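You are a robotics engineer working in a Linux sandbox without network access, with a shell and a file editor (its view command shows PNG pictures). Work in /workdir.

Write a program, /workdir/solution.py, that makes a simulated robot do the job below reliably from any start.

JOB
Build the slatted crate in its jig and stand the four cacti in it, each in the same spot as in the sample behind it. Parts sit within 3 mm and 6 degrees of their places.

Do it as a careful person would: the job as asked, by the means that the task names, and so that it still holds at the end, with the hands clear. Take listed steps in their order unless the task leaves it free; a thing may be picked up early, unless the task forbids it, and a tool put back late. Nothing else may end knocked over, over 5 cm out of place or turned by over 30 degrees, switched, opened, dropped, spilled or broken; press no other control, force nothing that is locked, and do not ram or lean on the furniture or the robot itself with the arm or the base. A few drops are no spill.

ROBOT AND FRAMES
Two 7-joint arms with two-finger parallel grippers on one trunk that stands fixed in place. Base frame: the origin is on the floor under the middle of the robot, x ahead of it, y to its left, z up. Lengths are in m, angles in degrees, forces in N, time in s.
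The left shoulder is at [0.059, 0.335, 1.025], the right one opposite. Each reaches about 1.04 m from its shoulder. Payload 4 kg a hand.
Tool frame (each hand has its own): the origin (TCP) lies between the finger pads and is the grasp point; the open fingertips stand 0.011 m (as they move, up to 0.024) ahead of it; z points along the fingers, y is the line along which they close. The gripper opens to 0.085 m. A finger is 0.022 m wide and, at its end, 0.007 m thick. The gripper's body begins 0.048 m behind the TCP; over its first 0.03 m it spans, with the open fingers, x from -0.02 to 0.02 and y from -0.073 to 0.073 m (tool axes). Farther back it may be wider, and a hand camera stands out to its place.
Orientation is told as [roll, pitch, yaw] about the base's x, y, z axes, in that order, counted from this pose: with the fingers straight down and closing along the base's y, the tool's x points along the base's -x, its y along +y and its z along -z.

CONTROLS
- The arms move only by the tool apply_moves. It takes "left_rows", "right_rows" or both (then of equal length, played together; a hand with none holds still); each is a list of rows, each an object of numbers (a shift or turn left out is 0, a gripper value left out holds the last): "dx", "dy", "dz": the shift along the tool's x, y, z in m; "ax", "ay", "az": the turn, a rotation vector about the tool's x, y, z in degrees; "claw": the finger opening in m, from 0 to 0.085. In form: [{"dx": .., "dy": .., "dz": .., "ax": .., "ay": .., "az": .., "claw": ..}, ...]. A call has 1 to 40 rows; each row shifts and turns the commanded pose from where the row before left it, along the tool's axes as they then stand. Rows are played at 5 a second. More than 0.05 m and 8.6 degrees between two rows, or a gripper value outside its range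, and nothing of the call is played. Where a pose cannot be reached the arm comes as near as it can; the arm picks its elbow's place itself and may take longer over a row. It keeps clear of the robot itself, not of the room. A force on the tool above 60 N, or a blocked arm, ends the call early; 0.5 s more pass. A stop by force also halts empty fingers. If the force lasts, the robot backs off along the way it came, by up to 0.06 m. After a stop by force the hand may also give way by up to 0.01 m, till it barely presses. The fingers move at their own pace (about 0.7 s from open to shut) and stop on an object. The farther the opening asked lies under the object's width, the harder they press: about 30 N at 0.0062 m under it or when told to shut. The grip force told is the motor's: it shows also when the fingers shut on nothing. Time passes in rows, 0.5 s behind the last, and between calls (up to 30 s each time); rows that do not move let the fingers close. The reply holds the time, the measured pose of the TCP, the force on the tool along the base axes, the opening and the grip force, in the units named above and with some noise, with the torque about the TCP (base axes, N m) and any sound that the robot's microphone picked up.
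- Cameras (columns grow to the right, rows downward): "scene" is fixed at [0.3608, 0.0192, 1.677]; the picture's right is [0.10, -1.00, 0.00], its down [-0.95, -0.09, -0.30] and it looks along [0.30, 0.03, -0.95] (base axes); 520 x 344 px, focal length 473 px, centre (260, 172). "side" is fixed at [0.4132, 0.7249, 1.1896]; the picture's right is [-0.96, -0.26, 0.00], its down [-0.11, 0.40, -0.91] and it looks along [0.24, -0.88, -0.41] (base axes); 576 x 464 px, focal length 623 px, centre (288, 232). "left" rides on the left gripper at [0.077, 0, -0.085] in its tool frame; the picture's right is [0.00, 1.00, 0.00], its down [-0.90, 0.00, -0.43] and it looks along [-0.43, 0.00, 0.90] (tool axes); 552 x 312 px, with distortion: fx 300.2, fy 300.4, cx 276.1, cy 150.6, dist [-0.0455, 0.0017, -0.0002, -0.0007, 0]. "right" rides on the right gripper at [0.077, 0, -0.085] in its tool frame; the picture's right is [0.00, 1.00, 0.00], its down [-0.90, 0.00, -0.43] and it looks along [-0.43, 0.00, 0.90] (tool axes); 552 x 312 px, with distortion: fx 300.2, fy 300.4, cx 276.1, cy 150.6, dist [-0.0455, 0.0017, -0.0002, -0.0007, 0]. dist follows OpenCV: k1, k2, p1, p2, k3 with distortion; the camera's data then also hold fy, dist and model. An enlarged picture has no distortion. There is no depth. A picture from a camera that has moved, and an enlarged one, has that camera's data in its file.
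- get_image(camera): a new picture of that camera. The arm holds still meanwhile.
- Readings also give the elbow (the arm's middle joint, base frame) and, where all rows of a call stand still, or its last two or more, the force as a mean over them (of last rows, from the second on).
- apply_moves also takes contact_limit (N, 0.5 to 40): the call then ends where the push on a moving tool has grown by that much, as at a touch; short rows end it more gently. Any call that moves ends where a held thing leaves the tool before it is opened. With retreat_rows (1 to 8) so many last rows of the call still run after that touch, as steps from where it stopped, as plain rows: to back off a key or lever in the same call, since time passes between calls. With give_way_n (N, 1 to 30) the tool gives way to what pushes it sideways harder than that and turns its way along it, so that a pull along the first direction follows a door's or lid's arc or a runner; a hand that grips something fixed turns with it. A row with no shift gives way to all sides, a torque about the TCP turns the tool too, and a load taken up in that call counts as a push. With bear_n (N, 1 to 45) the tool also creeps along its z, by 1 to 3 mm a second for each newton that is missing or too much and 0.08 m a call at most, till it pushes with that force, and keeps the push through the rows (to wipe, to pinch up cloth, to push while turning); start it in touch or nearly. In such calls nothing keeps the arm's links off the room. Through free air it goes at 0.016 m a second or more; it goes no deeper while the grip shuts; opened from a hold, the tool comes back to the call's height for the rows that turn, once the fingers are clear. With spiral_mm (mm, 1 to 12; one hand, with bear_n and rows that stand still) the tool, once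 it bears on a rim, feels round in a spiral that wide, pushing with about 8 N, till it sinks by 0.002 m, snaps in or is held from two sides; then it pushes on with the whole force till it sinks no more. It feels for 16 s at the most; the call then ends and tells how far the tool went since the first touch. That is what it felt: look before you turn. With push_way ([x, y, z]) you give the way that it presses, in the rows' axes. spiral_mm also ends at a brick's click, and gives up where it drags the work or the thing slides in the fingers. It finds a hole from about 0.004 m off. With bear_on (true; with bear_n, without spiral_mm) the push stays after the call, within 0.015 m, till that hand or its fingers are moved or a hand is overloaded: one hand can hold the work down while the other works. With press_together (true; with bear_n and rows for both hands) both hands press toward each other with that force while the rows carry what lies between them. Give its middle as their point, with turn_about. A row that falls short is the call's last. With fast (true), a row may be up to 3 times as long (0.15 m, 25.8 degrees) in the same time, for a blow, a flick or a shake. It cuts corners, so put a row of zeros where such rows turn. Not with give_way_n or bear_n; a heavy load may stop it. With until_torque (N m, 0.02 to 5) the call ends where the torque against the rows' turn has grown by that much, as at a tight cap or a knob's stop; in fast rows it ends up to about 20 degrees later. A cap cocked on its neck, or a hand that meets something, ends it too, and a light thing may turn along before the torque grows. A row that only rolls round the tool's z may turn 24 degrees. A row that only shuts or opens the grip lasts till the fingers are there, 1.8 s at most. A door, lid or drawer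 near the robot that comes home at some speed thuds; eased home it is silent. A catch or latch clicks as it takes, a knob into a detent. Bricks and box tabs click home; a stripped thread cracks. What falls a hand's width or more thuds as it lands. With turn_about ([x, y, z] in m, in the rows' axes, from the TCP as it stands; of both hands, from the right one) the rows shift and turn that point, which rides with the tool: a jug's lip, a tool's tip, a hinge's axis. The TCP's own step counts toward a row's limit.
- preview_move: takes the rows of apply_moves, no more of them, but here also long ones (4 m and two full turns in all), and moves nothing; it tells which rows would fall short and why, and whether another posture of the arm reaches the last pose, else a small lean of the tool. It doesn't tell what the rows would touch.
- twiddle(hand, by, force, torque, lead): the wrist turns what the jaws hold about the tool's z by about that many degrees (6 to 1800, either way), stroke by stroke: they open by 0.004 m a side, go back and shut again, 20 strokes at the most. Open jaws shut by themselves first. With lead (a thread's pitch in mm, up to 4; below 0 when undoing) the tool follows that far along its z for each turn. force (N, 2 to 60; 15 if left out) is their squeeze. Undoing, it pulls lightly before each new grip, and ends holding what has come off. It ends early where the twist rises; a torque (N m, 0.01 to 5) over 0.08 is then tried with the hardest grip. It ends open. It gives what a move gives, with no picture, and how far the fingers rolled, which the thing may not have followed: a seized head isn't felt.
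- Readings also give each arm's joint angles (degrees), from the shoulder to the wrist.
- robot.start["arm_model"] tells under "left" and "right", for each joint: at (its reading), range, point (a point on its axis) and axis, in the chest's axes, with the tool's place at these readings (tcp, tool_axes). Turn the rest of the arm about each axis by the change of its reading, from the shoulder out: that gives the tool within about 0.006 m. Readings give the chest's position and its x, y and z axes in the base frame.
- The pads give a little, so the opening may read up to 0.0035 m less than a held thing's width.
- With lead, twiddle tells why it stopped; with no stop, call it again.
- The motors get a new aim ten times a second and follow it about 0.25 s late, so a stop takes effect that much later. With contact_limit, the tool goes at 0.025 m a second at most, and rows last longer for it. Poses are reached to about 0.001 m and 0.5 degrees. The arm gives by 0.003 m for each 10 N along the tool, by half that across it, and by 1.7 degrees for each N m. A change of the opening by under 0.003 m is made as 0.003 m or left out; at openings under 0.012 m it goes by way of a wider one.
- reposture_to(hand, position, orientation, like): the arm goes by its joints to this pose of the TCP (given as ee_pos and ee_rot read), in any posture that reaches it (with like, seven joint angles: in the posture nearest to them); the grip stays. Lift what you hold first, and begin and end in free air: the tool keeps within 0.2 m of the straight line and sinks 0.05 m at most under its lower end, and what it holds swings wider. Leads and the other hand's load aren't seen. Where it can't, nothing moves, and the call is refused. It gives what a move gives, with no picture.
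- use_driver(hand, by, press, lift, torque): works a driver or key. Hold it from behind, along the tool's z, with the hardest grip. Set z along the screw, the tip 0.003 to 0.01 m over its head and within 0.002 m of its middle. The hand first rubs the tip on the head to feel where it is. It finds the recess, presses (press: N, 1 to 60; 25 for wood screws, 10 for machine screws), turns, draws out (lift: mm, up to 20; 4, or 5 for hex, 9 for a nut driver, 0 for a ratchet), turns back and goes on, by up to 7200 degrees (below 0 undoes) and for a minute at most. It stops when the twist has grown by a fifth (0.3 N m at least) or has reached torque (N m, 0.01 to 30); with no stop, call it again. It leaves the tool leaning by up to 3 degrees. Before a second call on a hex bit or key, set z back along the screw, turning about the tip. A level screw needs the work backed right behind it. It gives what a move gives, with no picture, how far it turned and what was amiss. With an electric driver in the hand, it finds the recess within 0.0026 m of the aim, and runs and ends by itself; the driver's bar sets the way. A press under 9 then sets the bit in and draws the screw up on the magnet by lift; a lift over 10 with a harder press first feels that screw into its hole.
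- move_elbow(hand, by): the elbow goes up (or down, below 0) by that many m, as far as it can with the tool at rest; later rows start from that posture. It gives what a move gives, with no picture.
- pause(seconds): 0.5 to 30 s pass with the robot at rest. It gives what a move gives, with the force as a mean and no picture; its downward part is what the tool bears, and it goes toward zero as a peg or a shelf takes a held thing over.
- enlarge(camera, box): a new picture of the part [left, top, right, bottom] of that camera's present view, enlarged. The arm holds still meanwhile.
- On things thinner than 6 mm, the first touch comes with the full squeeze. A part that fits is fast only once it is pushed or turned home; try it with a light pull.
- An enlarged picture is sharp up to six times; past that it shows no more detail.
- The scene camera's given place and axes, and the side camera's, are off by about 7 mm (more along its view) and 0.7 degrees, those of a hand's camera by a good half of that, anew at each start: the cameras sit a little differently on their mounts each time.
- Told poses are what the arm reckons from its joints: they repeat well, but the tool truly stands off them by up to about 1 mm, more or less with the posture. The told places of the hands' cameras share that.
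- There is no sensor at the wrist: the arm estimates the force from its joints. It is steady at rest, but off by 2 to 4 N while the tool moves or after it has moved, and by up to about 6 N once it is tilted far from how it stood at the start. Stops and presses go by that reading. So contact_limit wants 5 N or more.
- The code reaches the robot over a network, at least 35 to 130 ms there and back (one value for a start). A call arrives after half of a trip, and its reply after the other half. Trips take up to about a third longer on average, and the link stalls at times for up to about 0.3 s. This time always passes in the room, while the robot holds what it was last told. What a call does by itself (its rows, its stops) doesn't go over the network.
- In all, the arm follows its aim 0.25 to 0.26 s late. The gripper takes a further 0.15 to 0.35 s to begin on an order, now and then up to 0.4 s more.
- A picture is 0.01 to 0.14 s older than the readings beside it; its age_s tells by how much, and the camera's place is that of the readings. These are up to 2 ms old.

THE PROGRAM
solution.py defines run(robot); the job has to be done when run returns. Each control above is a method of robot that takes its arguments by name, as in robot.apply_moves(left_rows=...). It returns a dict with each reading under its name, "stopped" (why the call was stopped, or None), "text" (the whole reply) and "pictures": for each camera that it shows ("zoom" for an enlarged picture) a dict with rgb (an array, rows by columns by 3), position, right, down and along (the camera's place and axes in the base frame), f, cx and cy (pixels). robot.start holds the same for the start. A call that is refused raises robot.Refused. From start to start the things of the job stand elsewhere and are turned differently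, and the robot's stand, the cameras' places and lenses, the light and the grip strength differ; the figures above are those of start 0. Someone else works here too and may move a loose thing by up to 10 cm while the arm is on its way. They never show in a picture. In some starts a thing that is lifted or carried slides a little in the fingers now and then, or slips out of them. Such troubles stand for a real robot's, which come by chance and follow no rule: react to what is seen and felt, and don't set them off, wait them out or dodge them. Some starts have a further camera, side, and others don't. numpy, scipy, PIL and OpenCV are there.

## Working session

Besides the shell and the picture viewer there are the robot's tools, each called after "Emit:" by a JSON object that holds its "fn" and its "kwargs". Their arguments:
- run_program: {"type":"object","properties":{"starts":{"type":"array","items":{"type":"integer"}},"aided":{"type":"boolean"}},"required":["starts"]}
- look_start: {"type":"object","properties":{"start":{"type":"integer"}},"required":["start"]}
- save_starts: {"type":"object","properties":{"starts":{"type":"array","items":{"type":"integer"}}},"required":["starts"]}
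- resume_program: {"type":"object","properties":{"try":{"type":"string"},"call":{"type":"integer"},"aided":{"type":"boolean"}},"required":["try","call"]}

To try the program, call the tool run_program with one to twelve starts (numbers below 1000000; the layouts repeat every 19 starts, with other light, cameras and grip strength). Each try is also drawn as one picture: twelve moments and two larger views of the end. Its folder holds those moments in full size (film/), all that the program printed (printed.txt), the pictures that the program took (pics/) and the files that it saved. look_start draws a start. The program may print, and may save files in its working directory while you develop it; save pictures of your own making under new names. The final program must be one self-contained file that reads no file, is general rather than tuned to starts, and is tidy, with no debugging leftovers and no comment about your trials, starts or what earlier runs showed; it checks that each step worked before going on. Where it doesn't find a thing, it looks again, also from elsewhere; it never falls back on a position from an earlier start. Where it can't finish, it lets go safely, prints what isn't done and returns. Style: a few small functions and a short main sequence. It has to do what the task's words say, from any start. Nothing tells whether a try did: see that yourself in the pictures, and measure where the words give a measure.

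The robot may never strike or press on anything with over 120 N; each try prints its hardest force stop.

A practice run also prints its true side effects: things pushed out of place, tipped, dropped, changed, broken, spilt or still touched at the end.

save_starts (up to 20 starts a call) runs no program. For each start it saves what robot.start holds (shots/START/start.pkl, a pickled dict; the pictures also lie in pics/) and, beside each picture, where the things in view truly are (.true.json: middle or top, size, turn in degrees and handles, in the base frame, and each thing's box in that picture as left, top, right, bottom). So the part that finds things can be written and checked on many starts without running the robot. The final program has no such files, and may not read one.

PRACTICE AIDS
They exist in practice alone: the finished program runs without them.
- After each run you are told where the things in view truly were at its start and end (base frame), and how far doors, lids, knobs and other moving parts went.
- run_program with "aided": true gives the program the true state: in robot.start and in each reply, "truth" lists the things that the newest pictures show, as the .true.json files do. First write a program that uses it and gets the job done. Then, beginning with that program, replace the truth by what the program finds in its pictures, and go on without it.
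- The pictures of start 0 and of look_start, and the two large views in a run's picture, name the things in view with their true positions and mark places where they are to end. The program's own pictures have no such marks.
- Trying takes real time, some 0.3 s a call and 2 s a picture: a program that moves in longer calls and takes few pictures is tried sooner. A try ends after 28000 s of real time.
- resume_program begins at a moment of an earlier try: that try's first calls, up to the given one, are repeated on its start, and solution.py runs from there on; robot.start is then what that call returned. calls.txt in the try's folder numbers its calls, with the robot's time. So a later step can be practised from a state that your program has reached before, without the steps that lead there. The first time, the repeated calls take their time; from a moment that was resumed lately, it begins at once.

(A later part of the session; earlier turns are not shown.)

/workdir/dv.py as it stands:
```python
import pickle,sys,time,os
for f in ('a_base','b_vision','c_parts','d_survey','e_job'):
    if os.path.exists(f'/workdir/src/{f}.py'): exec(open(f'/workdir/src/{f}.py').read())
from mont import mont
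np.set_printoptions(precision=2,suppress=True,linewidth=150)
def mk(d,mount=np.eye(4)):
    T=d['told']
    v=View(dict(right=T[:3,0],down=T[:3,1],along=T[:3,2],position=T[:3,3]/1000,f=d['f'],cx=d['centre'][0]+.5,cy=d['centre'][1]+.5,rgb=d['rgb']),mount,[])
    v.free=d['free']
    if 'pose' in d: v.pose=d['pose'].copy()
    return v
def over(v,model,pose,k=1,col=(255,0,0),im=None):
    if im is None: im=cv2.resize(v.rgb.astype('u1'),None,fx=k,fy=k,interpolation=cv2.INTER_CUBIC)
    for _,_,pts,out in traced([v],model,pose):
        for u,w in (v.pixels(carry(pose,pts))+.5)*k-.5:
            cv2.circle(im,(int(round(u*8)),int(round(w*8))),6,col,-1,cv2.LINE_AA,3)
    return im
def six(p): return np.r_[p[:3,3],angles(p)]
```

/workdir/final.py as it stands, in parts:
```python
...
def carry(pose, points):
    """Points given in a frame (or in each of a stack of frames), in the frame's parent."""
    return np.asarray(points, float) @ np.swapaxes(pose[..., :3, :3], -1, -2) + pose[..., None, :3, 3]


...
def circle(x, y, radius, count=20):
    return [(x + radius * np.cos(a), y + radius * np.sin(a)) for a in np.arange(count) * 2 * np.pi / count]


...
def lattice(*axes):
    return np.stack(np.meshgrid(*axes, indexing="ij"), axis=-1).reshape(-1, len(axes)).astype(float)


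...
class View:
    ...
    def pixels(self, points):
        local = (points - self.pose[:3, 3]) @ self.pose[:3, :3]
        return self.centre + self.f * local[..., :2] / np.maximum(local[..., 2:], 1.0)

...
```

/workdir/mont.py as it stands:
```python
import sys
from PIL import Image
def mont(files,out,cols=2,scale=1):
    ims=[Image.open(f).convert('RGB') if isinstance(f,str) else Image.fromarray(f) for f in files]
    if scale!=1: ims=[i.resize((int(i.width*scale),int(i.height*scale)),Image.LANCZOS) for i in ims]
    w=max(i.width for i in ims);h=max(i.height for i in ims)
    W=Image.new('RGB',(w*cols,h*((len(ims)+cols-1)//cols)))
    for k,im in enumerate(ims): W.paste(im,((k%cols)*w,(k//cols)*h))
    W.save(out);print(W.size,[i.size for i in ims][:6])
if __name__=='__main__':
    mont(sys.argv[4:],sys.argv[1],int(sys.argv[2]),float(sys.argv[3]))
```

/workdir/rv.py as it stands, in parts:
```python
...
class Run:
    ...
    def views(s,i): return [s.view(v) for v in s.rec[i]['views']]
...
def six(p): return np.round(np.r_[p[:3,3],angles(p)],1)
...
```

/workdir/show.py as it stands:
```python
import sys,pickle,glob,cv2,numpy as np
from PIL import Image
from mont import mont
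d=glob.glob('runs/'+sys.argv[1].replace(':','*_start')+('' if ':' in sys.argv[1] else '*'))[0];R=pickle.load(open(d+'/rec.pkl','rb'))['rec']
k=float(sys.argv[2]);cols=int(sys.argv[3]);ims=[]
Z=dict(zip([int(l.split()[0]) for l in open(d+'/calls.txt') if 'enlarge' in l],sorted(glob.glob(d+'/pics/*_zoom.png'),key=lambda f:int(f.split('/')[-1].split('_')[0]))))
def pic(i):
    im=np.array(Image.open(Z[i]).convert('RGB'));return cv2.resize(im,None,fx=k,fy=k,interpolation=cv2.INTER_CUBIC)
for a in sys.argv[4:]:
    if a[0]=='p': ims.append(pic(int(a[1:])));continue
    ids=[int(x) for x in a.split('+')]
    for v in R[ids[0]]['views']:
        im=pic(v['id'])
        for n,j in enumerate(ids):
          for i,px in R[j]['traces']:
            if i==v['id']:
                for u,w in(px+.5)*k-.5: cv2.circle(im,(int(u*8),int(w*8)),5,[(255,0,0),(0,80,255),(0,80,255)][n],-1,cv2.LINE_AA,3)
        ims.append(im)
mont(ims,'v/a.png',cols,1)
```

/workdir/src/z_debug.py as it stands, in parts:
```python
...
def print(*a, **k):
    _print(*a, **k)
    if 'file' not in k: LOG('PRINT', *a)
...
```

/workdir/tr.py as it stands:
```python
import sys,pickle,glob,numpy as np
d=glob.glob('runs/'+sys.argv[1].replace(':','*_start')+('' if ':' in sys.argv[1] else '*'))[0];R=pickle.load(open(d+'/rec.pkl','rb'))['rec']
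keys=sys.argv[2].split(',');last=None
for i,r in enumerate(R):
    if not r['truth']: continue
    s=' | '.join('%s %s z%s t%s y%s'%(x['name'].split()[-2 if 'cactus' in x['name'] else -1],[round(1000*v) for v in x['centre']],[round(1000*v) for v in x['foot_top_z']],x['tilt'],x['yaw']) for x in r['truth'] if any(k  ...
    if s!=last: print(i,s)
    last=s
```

```bash
cd /workdir; grep -v "  fit" runs/019_start3/log.txt | awk '$1>150 && $1<345' | sed 's/stopped in row \([0-9]*\).*/STOP\1/; s/  */ /g' | cut -c1-165 | grep -v "^ *[0-9]* L[0-9]* sight" | head -90
```

```text
 151 plan side 1.0 right [ 0. -0. -90.5] [ -0. -0. -270.3] 3 [627.7 61.2 807. ] 0.0s
 165 L2 look_ov [120] side d [ 0.2 5.1 -0.2 0. 0.3 0.2] 0.99 [ 735. -135.4 802.8 0. 0.3 -90.2] true [ 727. -135. 769.] top 803 yaw -90.0 tilt 0
 169 #122 apply r 8 [ 735. -135.6 804.9] F [-1.4, -0.1, 0.8] w 13.7 g 0.1 
 171 #123 apply r [ 734.7 -135.6 805. ] F [-2.3, -0.6, 1.5] w 2.9 g 20.5 
 190 L5 measure [132, 133] side d [-0.6 0. 0.9 0.1 -0.3 -0.7] 0.71 [626.8 59.4 825.9 -0.1 -0.2 88.5] true [634. 58. 792.] top 826 yaw 90.0 tilt 1
 194 #135 apply r 7 [629. 64.7 816.9] F [-1.3, 1.0, 5.5] w 2.9 g 20.6 
 196 #137 apply r 7 [629. 64.1 815.4] F [-0.4, 1.8, 2.3] w 2.9 g 20.2 STOP6
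 198 L8 measure [139, 140] side d [-0.1 -0.1 0.1 0.1 2.9 -0.4] 0.72 [628. 62.3 825.5 -0.1 3.2 89.1] true [635. 59. 791.] top 828 yaw 90.0 tilt 2
 200 L11 measure [142, 143] side d [ 0.2 -0.3 -0.2 0.1 -0. -0. ] 0.77 [627.3 61.3 825.7 0.3 0.1 89.7] true [634. 60. 792.] top 826 yaw 91.0 tilt 1
 203 #145 apply r 7 [628.5 62.9 816.6] F [0.2, 0.9, 2.4] w 2.9 g 20.4 STOP5
 204 L14 measure [147, 148] side d [-0.4 -0. -0.1 -0. 0.7 -0.1] 0.75 [627.7 62.5 825.9 -0.4 1. 89.6] true [635. 61. 792.] top 826 yaw 91.0 tilt 0
 208 #150 apply r 7 [628.7 62.8 816.1] F [1.1, 0.4, 2.2] w 2.9 g 20.2 STOP5
 209 L17 measure [152, 153] side d [ 0.4 -0. 0.3 0. 1.5 -0. ] 0.76 [627.4 61.7 825.9 -0.4 1.7 89.3] true [634. 59. 792.] top 827 yaw 91.0 tilt 1
 213 #155 apply r 7 [629. 61.9 817. ] F [0.5, -0.8, 1.1] w 2.9 g 20.1 STOP5
 214 L20 measure [157, 158] side d [ 0.3 0.3 -0.1 -0. 0.6 -0.3] 0.80 [628.2 63. 826.2 -0.1 0.8 89.6] true [635. 61. 792.] top 826 yaw 91.0 tilt 0
 217 #160 apply r 7 [627.9 61. 816.7] F [-0.4, 0.2, 1.7] w 2.9 g 21.1 STOP5
 219 L23 measure [162, 163] side d [-0.1 -0.2 0.1 0. 0.3 0.3] 0.75 [627.4 62.5 826.1 -0. 0.6 90. ] true [634. 61. 792.] top 826 yaw 91.0 tilt 0
 222 #165 apply r 7 [629.4 61.3 816.6] F [-0.5, 0.4, 2.0] w 2.9 g 20.2 STOP5
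 223 L26 measure [167, 168] side d [ 0.1 -0.1 1. 0. 1.1 -0.5] 0.85 [628.5 61.8 826.5 0.1 1. 88.8] true [635. 60. 792.] top 826 yaw 91.0 tilt 0
 226 #170 apply r 7 [628.3 62. 816.3] F [-0.2, -1.2, 2.2] w 2.9 g 20.8 STOP5
 228 L29 measure [172, 173] side d [ 0.6 -0. -1.5 -0.1 1.2 -0.2] 0.84 [628.8 62.3 824.6 0.1 1.2 89.6] true [634. 61. 791.] top 825 yaw 92.0 tilt 0
 230 L32 measure [175, 176] side d [-0.4 -0. 0.4 -0. -0.4 0.5] 0.73 [627.6 60. 825.4 0.2 -0.5 89.9] true [633. 60. 792.] top 827 yaw 92.0 tilt 1
 233 #178 apply r 7 [628. 60.9 816.5] F [-0.5, 2.0, 2.7] w 2.9 g 20.9 STOP5
 234 L35 measure [180, 181] side d [ 0.1 0.1 -0.4 -0. 0.7 0.2] 0.73 [627.6 60.8 825.3 -0.1 1. 90.2] true [634. 60. 791.] top 826 yaw 92.0 tilt 0
 238 #183 apply r 7 [629.2 61.7 816.9] F [0.6, 0.5, 1.3] w 2.9 g 20.6 STOP5
 239 L38 measure [185, 186] side d [ 0.5 0.4 0.6 -0. 0.9 -0.5] 0.82 [629.2 62.7 825.7 -0.3 1.1 89. ] true [635. 61. 792.] top 825 yaw 91.0 tilt 0
 242 #188 apply r 7 [626.6 61.4 816.7] F [-1.3, -1.1, -0.9] w 2.9 g 21.9 STOP5
 244 L41 measure [190, 191] side d [-0.3 -0.6 0.2 0. 0.4 0.5] 0.78 [626.6 62. 825.9 -0.2 0.7 89.9] true [633. 61. 792.] top 826 yaw 91.0 tilt 0
 247 #193 apply r 7 [628.8 59.9 816.8] F [-0.7, 0.9, 1.7] w 2.9 g 20.3 STOP5
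 248 L44 measure [195, 196] side d [ 0.2 0.3 -0.9 -0. 1.3 -0.2] 0.75 [628.3 61.2 825. -0.4 1.3 89.6] true [634. 60. 791.] top 826 yaw 91.0 tilt 0
 252 #198 apply r 7 [628.3 61.7 816.9] F [0.7, -0.6, 1.6] w 3.2 g 20.6 STOP5
 253 L47 measure [200, 201] side d [ 0.3 0.2 -0.3 0. 0.4 0.2] 0.71 [628.4 63.4 825.8 0.1 0.6 89.7] true [634. 62. 792.] top 826 yaw 91.0 tilt 1
 256 #203 apply r 7 [627.6 58.4 815. ] F [-1.4, -1.2, 4.6] w 2.9 g 21.1 
 259 #205 apply r 7 [627.3 57.8 814.4] F [-0.8, 0.2, 0.7] w 2.9 g 21.0 STOP6
 261 L50 measure [207, 208] side d [-0.5 -0.1 0.4 -0. -1.6 0.2] 0.72 [626.2 60.5 826.2 0.2 -1.4 90. ] true [632. 61. 792.] top 828 yaw 91.0 tilt 2
 264 #210 apply r 7 [629.2 61.1 816.9] F [0.0, 0.5, 2.5] w 2.9 g 20.5 STOP5
 266 L53 measure [212, 213] side d [ 0.4 0. 0.4 0.1 0.8 -0.6] 0.79 [628.8 61.9 826.3 -0.1 0.9 89.5] true [635. 61. 792.] top 826 yaw 91.0 tilt 0
 269 #215 apply r 7 [627.4 62.1 817. ] F [0.6, -0.7, 2.6] w 2.9 g 21.2 STOP5
 270 L56 measure [217, 218] side d [ 0.1 -0.4 -0.1 -0. 1.6 -0.2] 0.77 [627.8 63.7 825.3 -0. 1.5 89.2] true [633. 63. 791.] top 826 yaw 91.0 tilt 1
 274 #220 apply r 7 [628.1 58.6 817.8] F [-0.6, 0.8, 0.3] w 3.2 g 21.4 STOP5
 275 PRINT side: it will not go in
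 290 #225 apply r 6 [ 734.3 -132.9 811.9] F [-0.3, -2.5, -1.1] w 2.9 g 21.1 STOP15
 291 #226 apply r [ 734.3 -132. 813.3] F [-1.1, 0.7, -0.5] w 12.7 g 0.1 
 293 plan side 1.2 right [ -0. -0.3 -270.2] [ 0. 0. -90.3] 3 [627.7 61.2 807. ] 0.0s
 307 L57 look_ov [233] side d [-3.3 4.7 -0.3 -0. -0.2 0.1] 0.99 [ 739.7 -132.2 802.5 0. 0.1 -90.2] true [ 729. -135. 770.] top 804 yaw -90.0 tilt 6
 312 #235 apply r 8 [ 739.5 -131.8 804.3] F [-0.1, 0.7, 1.5] w 12.7 g 0.1 
 313 #236 apply r [ 737.1 -131.5 804.6] F [-5.3, -0.1, 2.2] w 3.2 g 20.2 
 333 L60 measure [245, 246] side d [ 0.2 0.5 2.8 -0.2 0.9 -0.3] 0.61 [627.5 60.9 828.2 0.2 -0.8 89.6] true [636. 61. 792.] top 826 yaw 89.0 tilt 0
 334 L63 measure [248, 249] side d [ 0.7 0.7 0.1 -0.1 -0.3 -0.5] 0.63 [627.8 61.7 824.3 0. 0.3 89.4] true [637. 61. 788.] top 823 yaw 90.0 tilt 1
 338 #251 apply r 7 [630.5 60.4 817.1] F [0.5, 0.1, 1.1] w 2.9 g 20.7 STOP5
 339 L66 measure [253, 254] side d [-0.4 0.3 -0.8 -0.1 -0.3 -0.2] 0.78 [628.4 61.2 825.1 0.1 0.2 89.6] true [637. 61. 789.] top 823 yaw 90.0 tilt 0
 342 #256 apply r 7 [629.8 60.5 817.3] F [0.3, -0.1, 2.1] w 2.9 g 21.0 STOP5
 343 L69 measure [258, 259] side d [-0.5 -0. -0. 0. 0.1 0.1] 0.66 [627.5 61.2 825.6 0.1 0. 89.8] true [636. 61. 790.] top 824 yaw 90.0 tilt 0
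```

```bash
cd /workdir; cat > st.py <<'E'
# tries per insertion and other per-part statistics
import sys,glob,re
for d in sorted(sum([glob.glob('runs/'+a.replace(':','*_start')+('' if ':' in a else '*')) for a in sys.argv[1:]],[])):
    out=[];cur=None
    for l in open(d+'/log.txt'):
        w=l.split()
        if len(w)>2 and w[1]=='plan':
            name=w[3] if w[2]=='end' else w[2][:4]
            hand='L' if ' left ' in l else 'R' if ' right ' in l else '-'
            if cur is None or cur['m'] or cur['n']!=name or cur['x']: cur=dict(n=name,h=hand,m=0,x='',t=w[0]); out.append(cur)
        elif cur is not None:
            if ' measure ' in l: cur['m']+=1
            if 'PRINT' in l: cur['x']+='!'+l.split(':',1)[1].strip()[:22]
            if ' straigh' in l: cur['x']+='+S'
    print(d[5:],' '.join('%s%s%d%s'%(c['n'],c['h'],c['m'],c['x']) for c in out))
E
python3 st.py 019
```

```text
019_start14 sideR1 sideR1 slatL2 slatL2 slatL3 slatL4 slatL3 slatL8 barrR1 clusR1 coluR1 saguR2
019_start2 
019_start3 sideR18!it will not go in sideR10 sideR1 slatL6 slatL2 slatL2 slatL2 slatL2 slatL2 barrL1 clusL1 clusL2 coluL2 coluL2 saguL1
019_start8 sideR1 sideR1 slat-0 clusR0 slatL7 slatL2 slatL2 sideL0 slatL2 sideL0 slatL2 slatL2 barrR1 clusR1 coluR1 saguL2
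```

```bash
cd /workdir; grep -E "calibrate" runs/019_start3/log.txt; grep -v "  fit" runs/019_start3/log.txt | awk '$1>150 && $1<400' | sed 's/  */ /g' | grep -E "L[0-9]* sight" | awk '{printf "%s %s | ", $2, substr($0,index($0,"d [")+2)} NR%2==0{print ""}' | head -34; python3 tr.py 019:3 floor | head; python3 show.py 019:3 1.3 2 3+5 4+5 5
```

```text
   29 calibrate [676.8  60.7 747.9   0.   -0.   -0.4]
   56 calibrate [679.8  61.2 748.1  -0.    0.   -0.2]
L3 [ 0.9 1.5 0. -0. -0. 0.4] 0.81  | L4 [-1.7 -0.3 -0. 0. -0. -0.1] 0.26  | 
L6 [ 1. 0.8 0. -0. -0. 0.5] 0.86  | L7 [-1.5 -0.8 0. 0. -0. -0.1] 0.33  | 
L9 [ 1.2 1. 0. -0. -0. 0.3] 0.83  | L10 [-1.4 -0.8 -0. 0. -0. -0.2] 0.22  | 
L12 [ 1.1 0.6 0. -0. -0. 0.3] 0.84  | L13 [-1.5 -0.8 -0. 0. 0. -0.1] 0.32  | 
L15 [ 0.8 0.8 0. -0. -0. 0.5] 0.83  | L16 [-1.5 -0.9 -0. 0. -0. -0.1] 0.29  | 
L18 [ 0.8 1. 0. -0. -0. 0.4] 0.85  | L19 [-1.5 -0.8 -0. -0. -0. -0. ] 0.38  | 
L21 [ 0.7 0.7 0. -0. -0. 0.3] 0.86  | L22 [-1.6 -0.9 -0. 0. 0. -0.1] 0.30  | 
L24 [ 1. 0.9 0. -0. -0. 0.5] 0.83  | L25 [-1.6 -0.7 -0. -0. -0. 0.1] 0.39  | 
L27 [ 0.2 1.7 0. 0. -0. 0.3] 0.86  | L28 [-2.1 -0.2 0. 0. -0. -0. ] 0.27  | 
L30 [ 0.2 1.5 0. -0. -0. 0.5] 0.83  | L31 [-1.9 -0. -0. 0. -0. 0.1] 0.26  | 
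L33 [ 0.2 1.4 0. -0. -0. 0.3] 0.80  | L34 [-2.1 -0.2 0. 0. -0. 0. ] 0.27  | 
L36 [-0. 1.6 -0. -0. -0. 0.3] 0.82  | L37 [-2.1 -0.2 -0. 0. -0. -0. ] 0.39  | 
L39 [ 0.4 1.3 0. -0. -0. 0.4] 0.84  | L40 [-2.1 -0.1 -0. 0. -0. 0. ] 0.24  | 
L42 [ 0.2 1.4 0. -0. -0. 0.4] 0.80  | L43 [-1.9 -0.3 0. 0. -0. -0.1] 0.26  | 
L45 [-0.3 1.6 0. -0. -0. 0.3] 0.83  | L46 [-2. -0.2 -0. 0. 0. 0. ] 0.35  | 
L48 [-0.1 1.7 0. -0. -0. 0.3] 0.87  | L49 [-2.4 0.2 -0. 0. -0. -0.2] 0.26  | 
L51 [-0. 1.9 0. -0. -0. 0.2] 0.83  | L52 [-2.4 0.2 -0. 0. -0. -0.2] 0.43  | 
L54 [-0.1 1.7 0. -0. -0. 0.3] 0.86  | L55 [-2.4 0.2 0. 0. -0. -0.2] 0.22  | 
L58 [ 1. -0.6 0. 0. 0. -0.2] 0.83  | L59 [-2.7 -0.3 -0. 0. 0. -0.2] 0.40  | 
L61 [ 1.1 -0.9 0. 0. -0. -0.2] 0.83  | L62 [-2.3 -0.2 0. 0. -0. -0. ] 0.25  | 
L64 [ 1.1 -0.9 0. 0. -0. -0.1] 0.84  | L65 [-2.5 -0.2 -0. 0. -0. -0.1] 0.28  | 
L67 [ 1.1 -0.6 0. 0. -0. -0.2] 0.83  | L68 [-2.4 -0.2 -0. 0. -0. -0.1] 0.27  | 
L70 [ 0.9 -0.7 -0. 0. 0. -0.1] 0.84  | L71 [-5.3 -0.1 -0. -0. -0. 0.1] 0.31  | 
L73 [ 1. -0.7 -0. 0. 0. -0.1] 0.82  | L74 [-2.5 -0.2 0. 0. -0. -0. ] 0.27  | 
L76 [ 1.5 -0.8 0. 0. -0. -0.3] 0.81  | L77 [-2.1 -0.2 0. 0. -0. -0.2] 0.24  | 
L79 [ 1.4 -0.7 0. 0. -0. -0.3] 0.81  | L80 [-5.4 -0.1 -0. 0. -0. -0.1] 0.30  | 
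L82 [ 1.6 -0.6 -0. 0. 0. -0.3] 0.81  | L83 [-2.1 -0.1 0. 0. -0. -0.2] 0.27  | 
L85 [ 1.2 -0.9 -0. 0. 0. -0.3] 0.83  | L86 [-2. -0.2 0. 0. -0. -0.3] 0.28  | 
L88 [ 2. -0.9 0. 0. -0. -0.8] 0.80  | L89 [-1.3 -0.2 -0. 0. 0. -0.9] 0.43  | 
0 floor [678, 60, 742] z[736, 748] t0 y-90.0
48 floor [677, 61, 742] z[736, 748] t0 y-90.0
57 floor [677, 60, 742] z[736, 748] t0 y-90.0
76 floor [678, 60, 742] z[736, 748] t0 y-90.0
88 floor [678, 60, 742] z[736, 748] t0 y-91.0
96 floor [679, 61, 742] z[736, 748] t0 y-90.0
117 floor [679, 60, 742] z[736, 748] t0 y-90.0
156 floor [679, 61, 742] z[736, 748] t0 y-90.0
161 
162 floor [679, 61, 742] z[736, 748] t0 y-90.0
(1436, 820) [(718, 410), (718, 410), (718, 410), (718, 410)]
```

View /workdir/v/a.png

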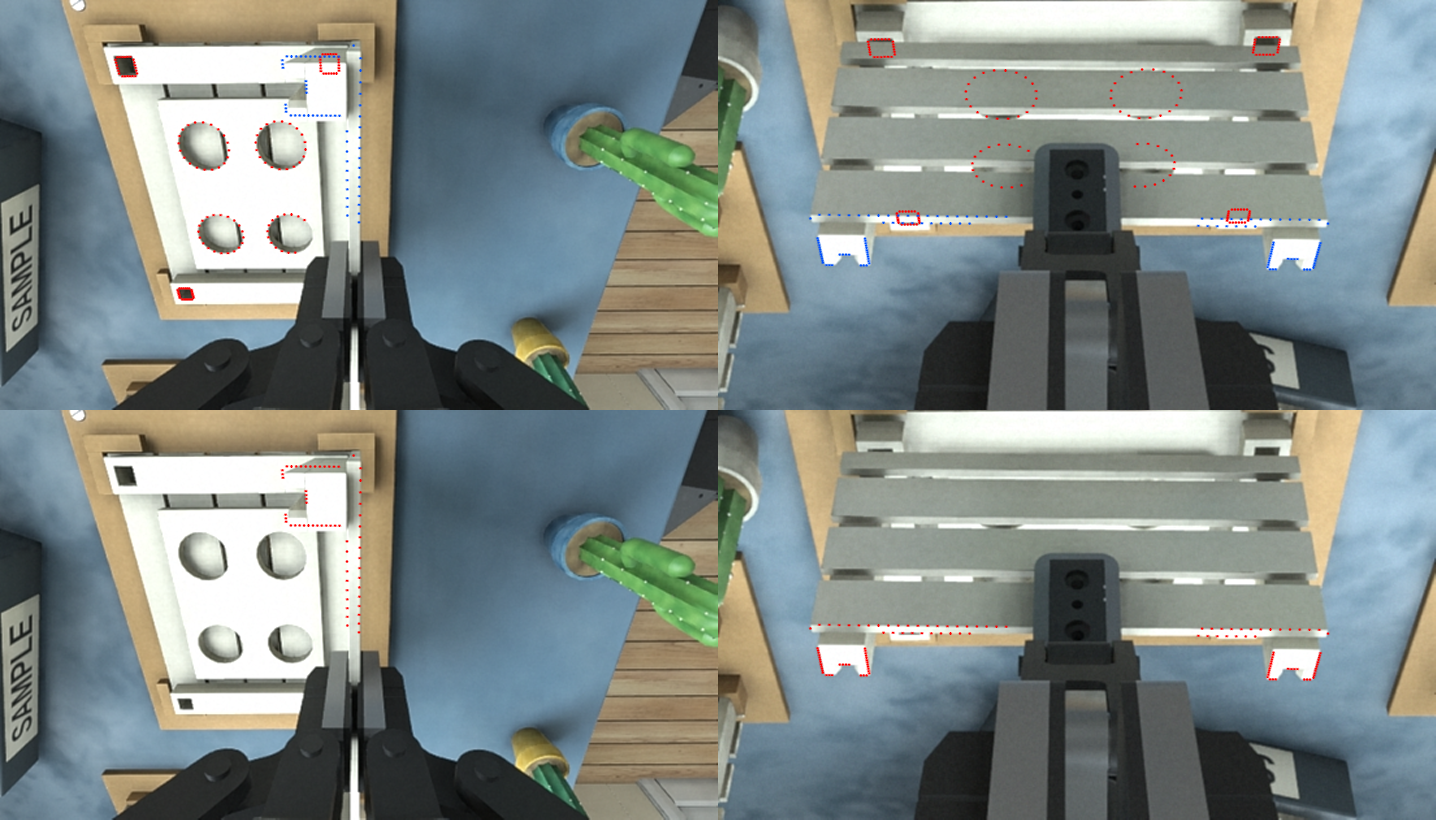

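```bash
cd /workdir; cat > t28.py <<'E'
from rv import *
from mont import mont
ims=[]
for a in sys.argv[1:]:
    n,i=a.rsplit(':',1); r=Run(n); 
    ids=[j for j,R in enumerate(r.rec) if R['name']=='side' and len(R['views'])==2 and R['spread'][0]==6]
    i=ids[int(i)]; R=r.rec[i]; v=r.views(i)[1]; print(a,i,six(R['pose']))
    im=v.rgb.astype(np.uint8).copy(); ims.append(cv2.resize(im,(460,262),interpolation=cv2.INTER_AREA))
    for x in (-58,58):
        c=v.pixels(carry(R['pose'],[(x,-9,-66)]))[0]; k=5
        M=np.array([[k,0,230-k*c[0]],[0,k,131-k*c[1]]]); cr=cv2.warpAffine(im,M,(460,262),flags=cv2.INTER_CUBIC)
        for z in (-59,-68):
            for p in v.pixels(carry(R['pose'],lattice([x-3,x+3],[-12.1,-6.1],[z]))): cv2.circle(cr,tuple(int(t) for t in M@[*p,1]),2,(255,0,0),-1)
        ims.append(cr)
mont(ims,'v/a.png',3,1)
E
python3 t28.py 019:3:0 019:3:5 019:3:-1 019:14:1 019:8:0
```

```text
019:3:0 5 [626.8  59.4 825.9  -0.1  -0.2  88.5]
019:3:5 20 [628.2  63.  826.2  -0.1   0.8  89.6]
019:3:-1 95 [727.6  61.3 825.6   0.1  -0.7 -90.8]
019:14:1 14 [727.7   9.6 825.7   0.1   0.2 -90.5]
019:8:0 5 [628.8   9.8 825.   -0.1   0.   90.3]
(1380, 1310) [(460, 262), (460, 262), (460, 262), (460, 262), (460, 262), (460, 262)]
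```

View /workdir/v/a.png

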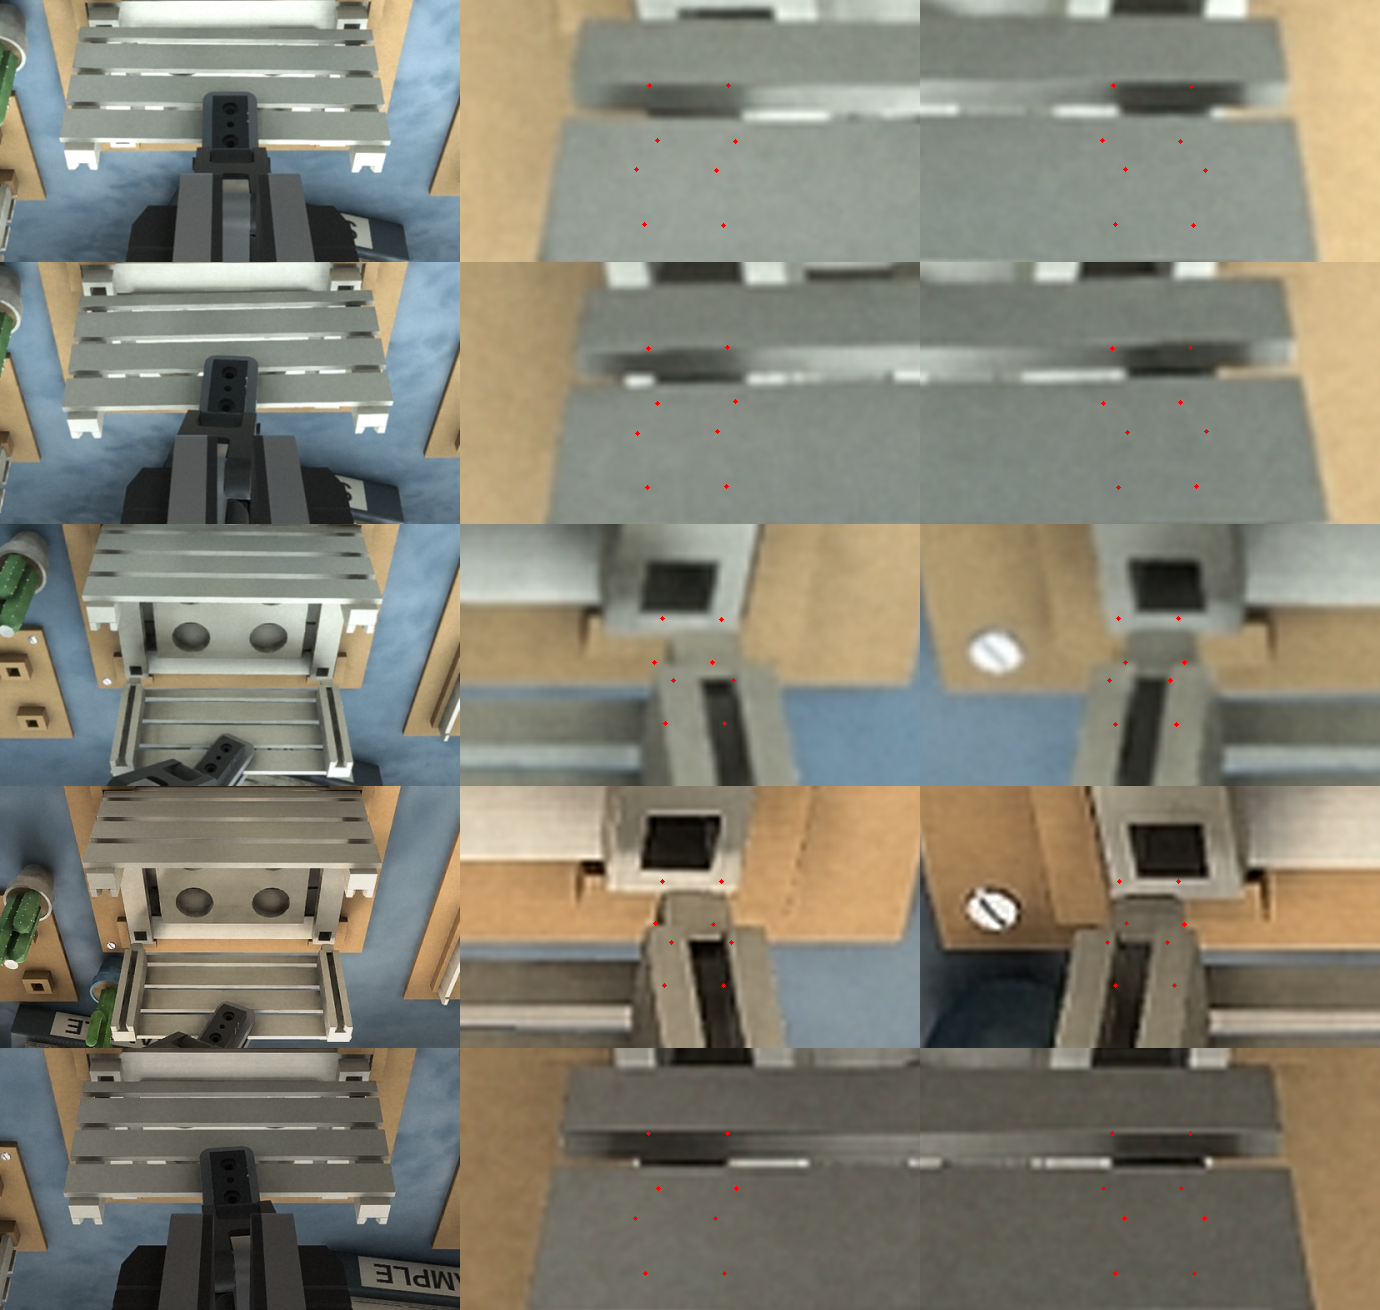

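```bash
cd /workdir; cat > lg.sh <<'E'
#!/bin/bash
# lg.sh run:start t0 t1 : compact log
d=$(ls -d runs/${1%%:*}_start${1##*:}); grep -v "  fit" $d/log.txt | awk -v a=$2 -v b=$3 '$1>=a && $1<=b' | sed 's/stopped in row \([0-9]*\) ([a-z ]*): \(.\{0,22\}\).*/STOP\1 \2/; s/  */ /g; s/end slat/slat/; s/ cactus//; s/-0\. /0 /g; s/\b0\. /0 /g; s/\[ /[/g; s/ apply//' | cut -c1-170 | grep -v "${4:-L[0-9]* sight}"
E
chmod +x lg.sh; grep -n "plan" runs/019_start14/log.txt | awk '{printf "%s:%s ", $2,$5}'; echo; ./lg.sh 019:14 500 600; echo; ./lg.sh 019:8 270 440 | grep -v "inspect.*side"
```

```text
164:0.9 210:2.6 255:slat 310:slat 364:slat 418:slat 475:slat 529:slat 597:cactus 660:cactus 718:cactus 775:cactus 
 517 L80 measure [329, 330] slat d [-0.7 0.8 1.8 -0.1 -1. -0.3] 0.75 [678. -48.3 824.7 0 1.1 0 ] true [678. -47. 823.] top 833 yaw -90.0 tilt 0
 518 L83 measure [332, 333] slat d [0.2 0 -1.1 -0.1 -0.1 -0.1] 0.72 [678.1 -47. 822.6 0.1 0.1 -0.1] true [678. -47. 776.] top 786 yaw -90.0 tilt 0
 521 #335 l 7 [677.7 -46.9 832.1] F [0.0, 0.4, 1.1] w 2.9 g 34.7 
 521 L86 measure [336, 337] slat d [-0.5 -0.1 -0.1 -0.1 -1.2 0.1] 0.63 [678.5 -47.7 808.4 0.2 1.4 0.1] true [678. -47. 808.] top 818 yaw -90.0 tilt 1
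 523 #338 l 7 [677.9 -46.8 822.1] F [0.2, 2.8, -0.7] w 2.9 g 35.0 
 526 #339 l 7 [679.1 -47.3 819.7] F [-0.9, 2.1, 0.9] w 2.9 g 35.0 STOP8 the force on the tool 
 527 #340 l [678.9 -46.8 818.6] F [0.5, 1.2, 0.3] w 12.7 g 0.1 
 529 L89 inspect [342, 343] slat d [0 -0.6 0.1 0 -0.5 -0.2] 0.71 [678.2 -48.3 795.6 0 -0.5 -0.3] true [679. -48. 795.] top 805 yaw -90.0 tilt 0
 529 L90 inspect [342, 343] side d [-0.5 0.1 0.7 0.1 -0.1 0.1] 0.57 [627.7 9.7 807.7 0.1 -0.1 90. ] true [635. 10. 773.] top 807 yaw 90.0 tilt 0
 529 L91 inspect [342, 343] side d [0.6 0.1 0.7 0 0.1 -0.1] 0.90 [729. 9.4 807.8 0 0.1 -90.2] true [723. 10. 773.] top 807 yaw -90.0 tilt 0
 529 plan slat 0.0 left [0 6. 179.4] [0 6. 179.9] 3 [678.5 68.2 795.5] 0.0s
 546 L92 look_ov [349] slat d [-0.7 1. 0.1 0 0 0.1] 0.98 [740.4 230. 744.6 0 0 -0.5] true [740. 231. 744.] top 754 yaw -90.0 tilt 0
 549 #351 l 8 [740.3 229.8 768.2] F [-0.2, 4.2, 2.0] w 12.7 g 0.3 
 551 #352 l [740.6 231. 768.8] F [0.1, 6.0, 1.8] w 3.1 g 35.1 
 571 L95 measure [361, 362] slat d [0 0.4 2.4 0 -0.4 0 ] 0.74 [678.4 66.6 826.1 -0.1 0.5 0.2] true [679. 68. 824.] top 833 yaw -90.0 tilt 0
 573 L98 measure [364, 365] slat d [-0.2 0.2 -0.4 -0.1 -0.8 0 ] 0.76 [678.4 67.5 822.6 0.6 0.7 -0.3] true [679. 69. 821.] top 831 yaw -91.0 tilt 1
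 576 #367 l 7 [678.3 70.4 830.9] F [-0.8, 0.1, 2.9] w 2.9 g 34.7 
 576 L101 measure [368, 369] slat d [0 0.3 -4.3 0 10.7 0 ] 0.42 [679.7 68. 804.3 0.1 -10.4 0 ] true [679. 69. 777.] top 786 yaw -90.0 tilt 0
 578 L104 measure [371, 372] slat d [-0.2 -0.4 0.1 -0.1 -0.1 -0.1] 0.54 [679.9 68.8 818.9 0.1 -10.5 0.5] true [679. 69. 776.] top 786 yaw -90.0 tilt 0
 583 #374 l 7 [681.9 69.6 834.9] F [-1.3, 2.2, 0.2] w 2.9 g 34.3 
 583 L107 measure [375, 376] slat d [-2.4 0.1 1.4 0 -2.4 -0.1] 0.49 [680.3 68.3 810. -0.3 2.5 -0.1] true [679. 69. 776.] top 786 yaw -90.0 tilt 0
 585 L110 measure [378, 379] slat d [2. 0.2 3.4 -0.1 -4.5 -0.1] 0.84 [677.5 67.9 827.6 -0.2 7.1 -0.3] true [677. 69. 825.] top 841 yaw -91.0 tilt 10
 587 L113 measure [381, 382] slat d [-0.3 -0.3 -0.7 -0.2 -2.6 -0.1] 0.73 [678.2 66.7 822.4 0 2.8 -0.5] true [678. 69. 820.] top 832 yaw -91.0 tilt 3
 590 #384 l 7 [679.7 69.9 831.3] F [0.9, 1.8, 1.1] w 2.9 g 34.5 
 590 L116 measure [385, 386] slat d [-1.6 0 0.2 0.1 2.5 0 ] 0.55 [681.1 68.3 809. -0.1 -2.3 0.2] true [679. 69. 807.] top 817 yaw -90.0 tilt 0
 592 #387 l 7 [679.2 70.2 820.6] F [-0.9, 2.0, 1.0] w 2.9 g 34.2 
 595 #388 l 7 [680.1 69.7 818.9] F [-1.3, 2.3, 2.3] w 2.9 g 34.2 STOP8 the force on the tool 
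 596 #389 l [680.2 69.7 817.6] F [-0.5, 2.6, 0.3] w 12.7 g 0.0 
 597 L119 inspect [391, 392] slat d [0 -0.8 0.9 0 0.1 0 ] 0.60 [678.5 67.5 796.4 0 0 -0.2] true [679. 69. 758.] top 767 yaw -90.0 tilt 0
 597 L120 inspect [391, 392] side d [0.2 0.1 0 -0.1 -0.1 0.1] 0.71 [627.5 10.4 807. -0.1 -0.2 90. ] true [635. 10. 773.] top 807 yaw 90.0 tilt 0
 597 L121 inspect [391, 392] side d [-0.2 0.2 0.2 0.1 0.2 -0.1] 0.87 [729. 10.1 807.3 0.1 0.2 -90.2] true [723. 10. 773.] top 807 yaw -90.0 tilt 1
 597 plan barrel 4.4 right [0 8. -129.2] [0 8. -135.1] 25 [660.9 33.3 739. ] 5.3s

 270 #178 r [542.2 -91. 791. ] F [-0.8, -1.8, 1.8] w 25.2 g 0.0 
 272 plan slat 0.2 left [0 9. 179.7] [0 9. 180.1] 3 [678.8 -47.9 757.4] 0.1s
 287 L20 look_ov [185] slat d [-0.3 0 0.1 0 0 0.1] 0.99 [627.3 158.7 744.6 0 0 -0.2] true [626. 159. 744.] top 754 yaw -90.0 tilt 0
 290 #187 l 8 [626.8 158.7 769. ] F [0.4, -2.8, 0.6] w 14.0 g 0.0 
 292 #188 l [626.8 158.7 769. ] F [0.4, -2.8, 0.6] w 3.2 g 20.2 
 312 L23 measure [197, 198] slat d [0.4 0.1 -3.1 0 -0.5 -0.2] 0.62 [678.4 -47.4 820. -0.1 0.3 0.5] true [678. -47. 820.] top 830 yaw -90.0 tilt 1
 313 L26 measure [200, 201] slat d [0.2 0 -0.7 0 0.1 -0.1] 0.60 [678.8 -47.7 822.9 0.1 -0.2 -0.1] true [679. -48. 823.] top 833 yaw -90.0 tilt 2
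 316 #203 l 7 [679.5 -47.5 836.9] F [1.2, -1.7, 1.5] w 2.8 g 19.9 
 316 L29 measure [204, 205] slat d [-3.3 0.2 4.3 0 9.4 -0.1] 0.48 [684.5 -47.6 813. 0.1 -9.4 0.1] true [679. -48. 810.] top 820 yaw -90.0 tilt 1
 318 L32 measure [207, 208] slat d [-0.4 -0.4 -2.9 0 -9.5 0.1] 0.44 [682.4 -48.2 824. 0.1 0.2 0.2] true [678. -48. 824.] top 834 yaw -90.0 tilt 1
 320 L35 measure [210, 211] slat d [4.3 0.6 -1. 0.1 0.1 0 ] 0.74 [674.3 -47.1 822.9 -0.1 0 0.4] true [674. -47. 823.] top 834 yaw -90.0 tilt 1
 321 L38 measure [213, 214] slat d [-0.2 -0.4 0.6 -0.1 -0.3 0 ] 0.56 [678. -47.5 823.3 0 0.3 0.4] true [678. -48. 823.] top 834 yaw -90.0 tilt 1
 324 #216 l 7 [679.1 -47.8 835.9] F [0.5, -3.2, 1.2] w 2.8 g 20.3 
 324 L41 measure [217, 218] slat d [-0.1 0.1 0.1 0 -0.3 -0.1] 0.57 [678.7 -47.8 808.3 0.1 0.2 -0.3] true [679. -48. 808.] top 819 yaw -90.0 tilt 2
 328 #219 l 7 [679.1 -47.6 787.8] F [1.0, -2.5, 1.4] w 2.8 g 19.8 
 331 #220 l 7 [679.9 -48.1 785.2] F [1.2, -1.6, 1.2] w 2.8 g 19.6 STOP8 the force on the tool 
 332 #221 l [679.9 -48.1 785.1] F [1.6, -1.9, 0.6] w 12.7 g 0.1 
 335 L44 inspect [223, 224] slat d [-0.1 0.3 -0.7 0 0 -0.1] 0.66 [678.7 -47.6 756.7 0 0 0 ] true [679. -48. 758.] top 767 yaw -90.0 tilt 0
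 335 plan slat 0.0 left [0 6. 179.7] [0 6. 180.1] 3 [678.6 68.1 757.4] 0.0s
 351 L47 look_ov [230] slat d [-0.6 0.5 0.1 0 0 -0.1] 0.98 [741. 158.7 744.6 0 0 -0.4] true [740. 159. 744.] top 754 yaw -90.0 tilt 0
 354 #232 l 8 [741.1 158.3 768.1] F [0.6, -2.9, 1.3] w 12.7 g 0.1 
 356 #233 l [741.2 158.5 768.3] F [0.0, -2.1, 1.3] w 2.8 g 19.9 
 375 L50 measure [242, 243] slat d [-0.6 0.3 0.7 0 -1.5 0 ] 0.71 [676.8 67.6 823.4 -0.1 1.5 0.5] true [678. 68. 823.] top 832 yaw -90.0 tilt 0
 378 #245 l 7 [679.9 68.9 831.4] F [0.4, -1.2, 1.1] w 2.8 g 20.6 
 378 L53 measure [246, 247] slat d [0.2 -0.2 0 -0.1 0.3 0 ] 0.51 [679.1 68.4 808.4 -0.1 -0.3 0.5] true [679. 69. 808.] top 818 yaw -90.0 tilt 1
 382 #248 l 7 [679.3 68.6 782.3] F [0.2, -2.8, 0.0] w 2.8 g 20.4 
 384 #249 l 7 [680.1 68.7 781. ] F [-0.4, -1.4, 0.6] w 2.8 g 19.6 STOP6 the force on the tool 
 385 #250 l [680.1 68.7 781. ] F [-0.2, -1.3, 0.0] w 12.7 g 0.0 
 388 L56 inspect [252, 253] slat d [0.1 0.3 0 0 -0.1 -0.1] 0.73 [678.7 68.5 757.3 0 -0.1 0 ] true [679. 69. 758.] top 767 yaw -90.0 tilt 0
 388 plan slat 0.2 left [0 9. 179.7] [0 9. 180.1] 3 [678.8 -47.9 776.4] 0.0s
 404 L59 look_ov [259] slat d [-0.5 -0.2 0 0 0 -0.1] 0.99 [627.3 194.5 744.5 0 0 -0.3] true [626. 195. 744.] top 754 yaw -90.0 tilt 0
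 408 #261 l 8 [626.9 194.8 768.1] F [0.9, -2.7, 0.8] w 12.7 g 0.1 
 409 #262 l [626.9 194.9 768.3] F [1.0, -2.9, 0.8] w 2.8 g 19.3 
 429 L62 measure [271, 272] slat d [0.5 0.2 -0.1 -0.1 -1.8 0 ] 0.69 [677.2 -48.1 822.9 0.1 1.8 0.5] true [677. -48. 823.] top 832 yaw -90.0 tilt 0
 433 #274 l 7 [680.2 -47.2 832. ] F [0.7, -1.9, 0.9] w 2.8 g 19.6 
 433 L65 measure [275, 276] slat d [-0.2 -0.1 0.7 -0.1 0.6 0.1] 0.68 [678.9 -47.9 808.9 0.2 -0.5 0.2] true [679. -47. 758.] top 767 yaw -90.0 tilt 0
 436 #277 l 7 [679.9 -46.8 802.9] F [0.0, -2.8, 0.5] w 2.8 g 20.1 
 438 #278 l 7 [680.5 -48. 799.7] F [1.4, -4.1, 1.7] w 2.8 g 19.4 STOP8 the force on the tool 
 439 #279 l [680.4 -47.9 799.7] F [1.4, -4.3, 0.6] w 12.7 g 0.1 
```

```bash
cd /workdir; python3 show.py 019:14 0.9 4 95 101 104 107; cp v/a.png v/b.png; python3 show.py 019:8 0.9 4 23 29 32 50; python3 -c "
from PIL import Image
a,b=Image.open('v/b.png'),Image.open('v/a.png');c=Image.new('RGB',(a.width,a.height+b.height));c.paste(a);c.paste(b,(0,a.height));c.save('v/a.png')"
```

```text
(1988, 568) [(497, 284), (497, 284), (497, 284), (497, 284), (497, 284), (497, 284)]
(1988, 568) [(497, 284), (497, 284), (497, 284), (497, 284), (497, 284), (497, 284)]
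```

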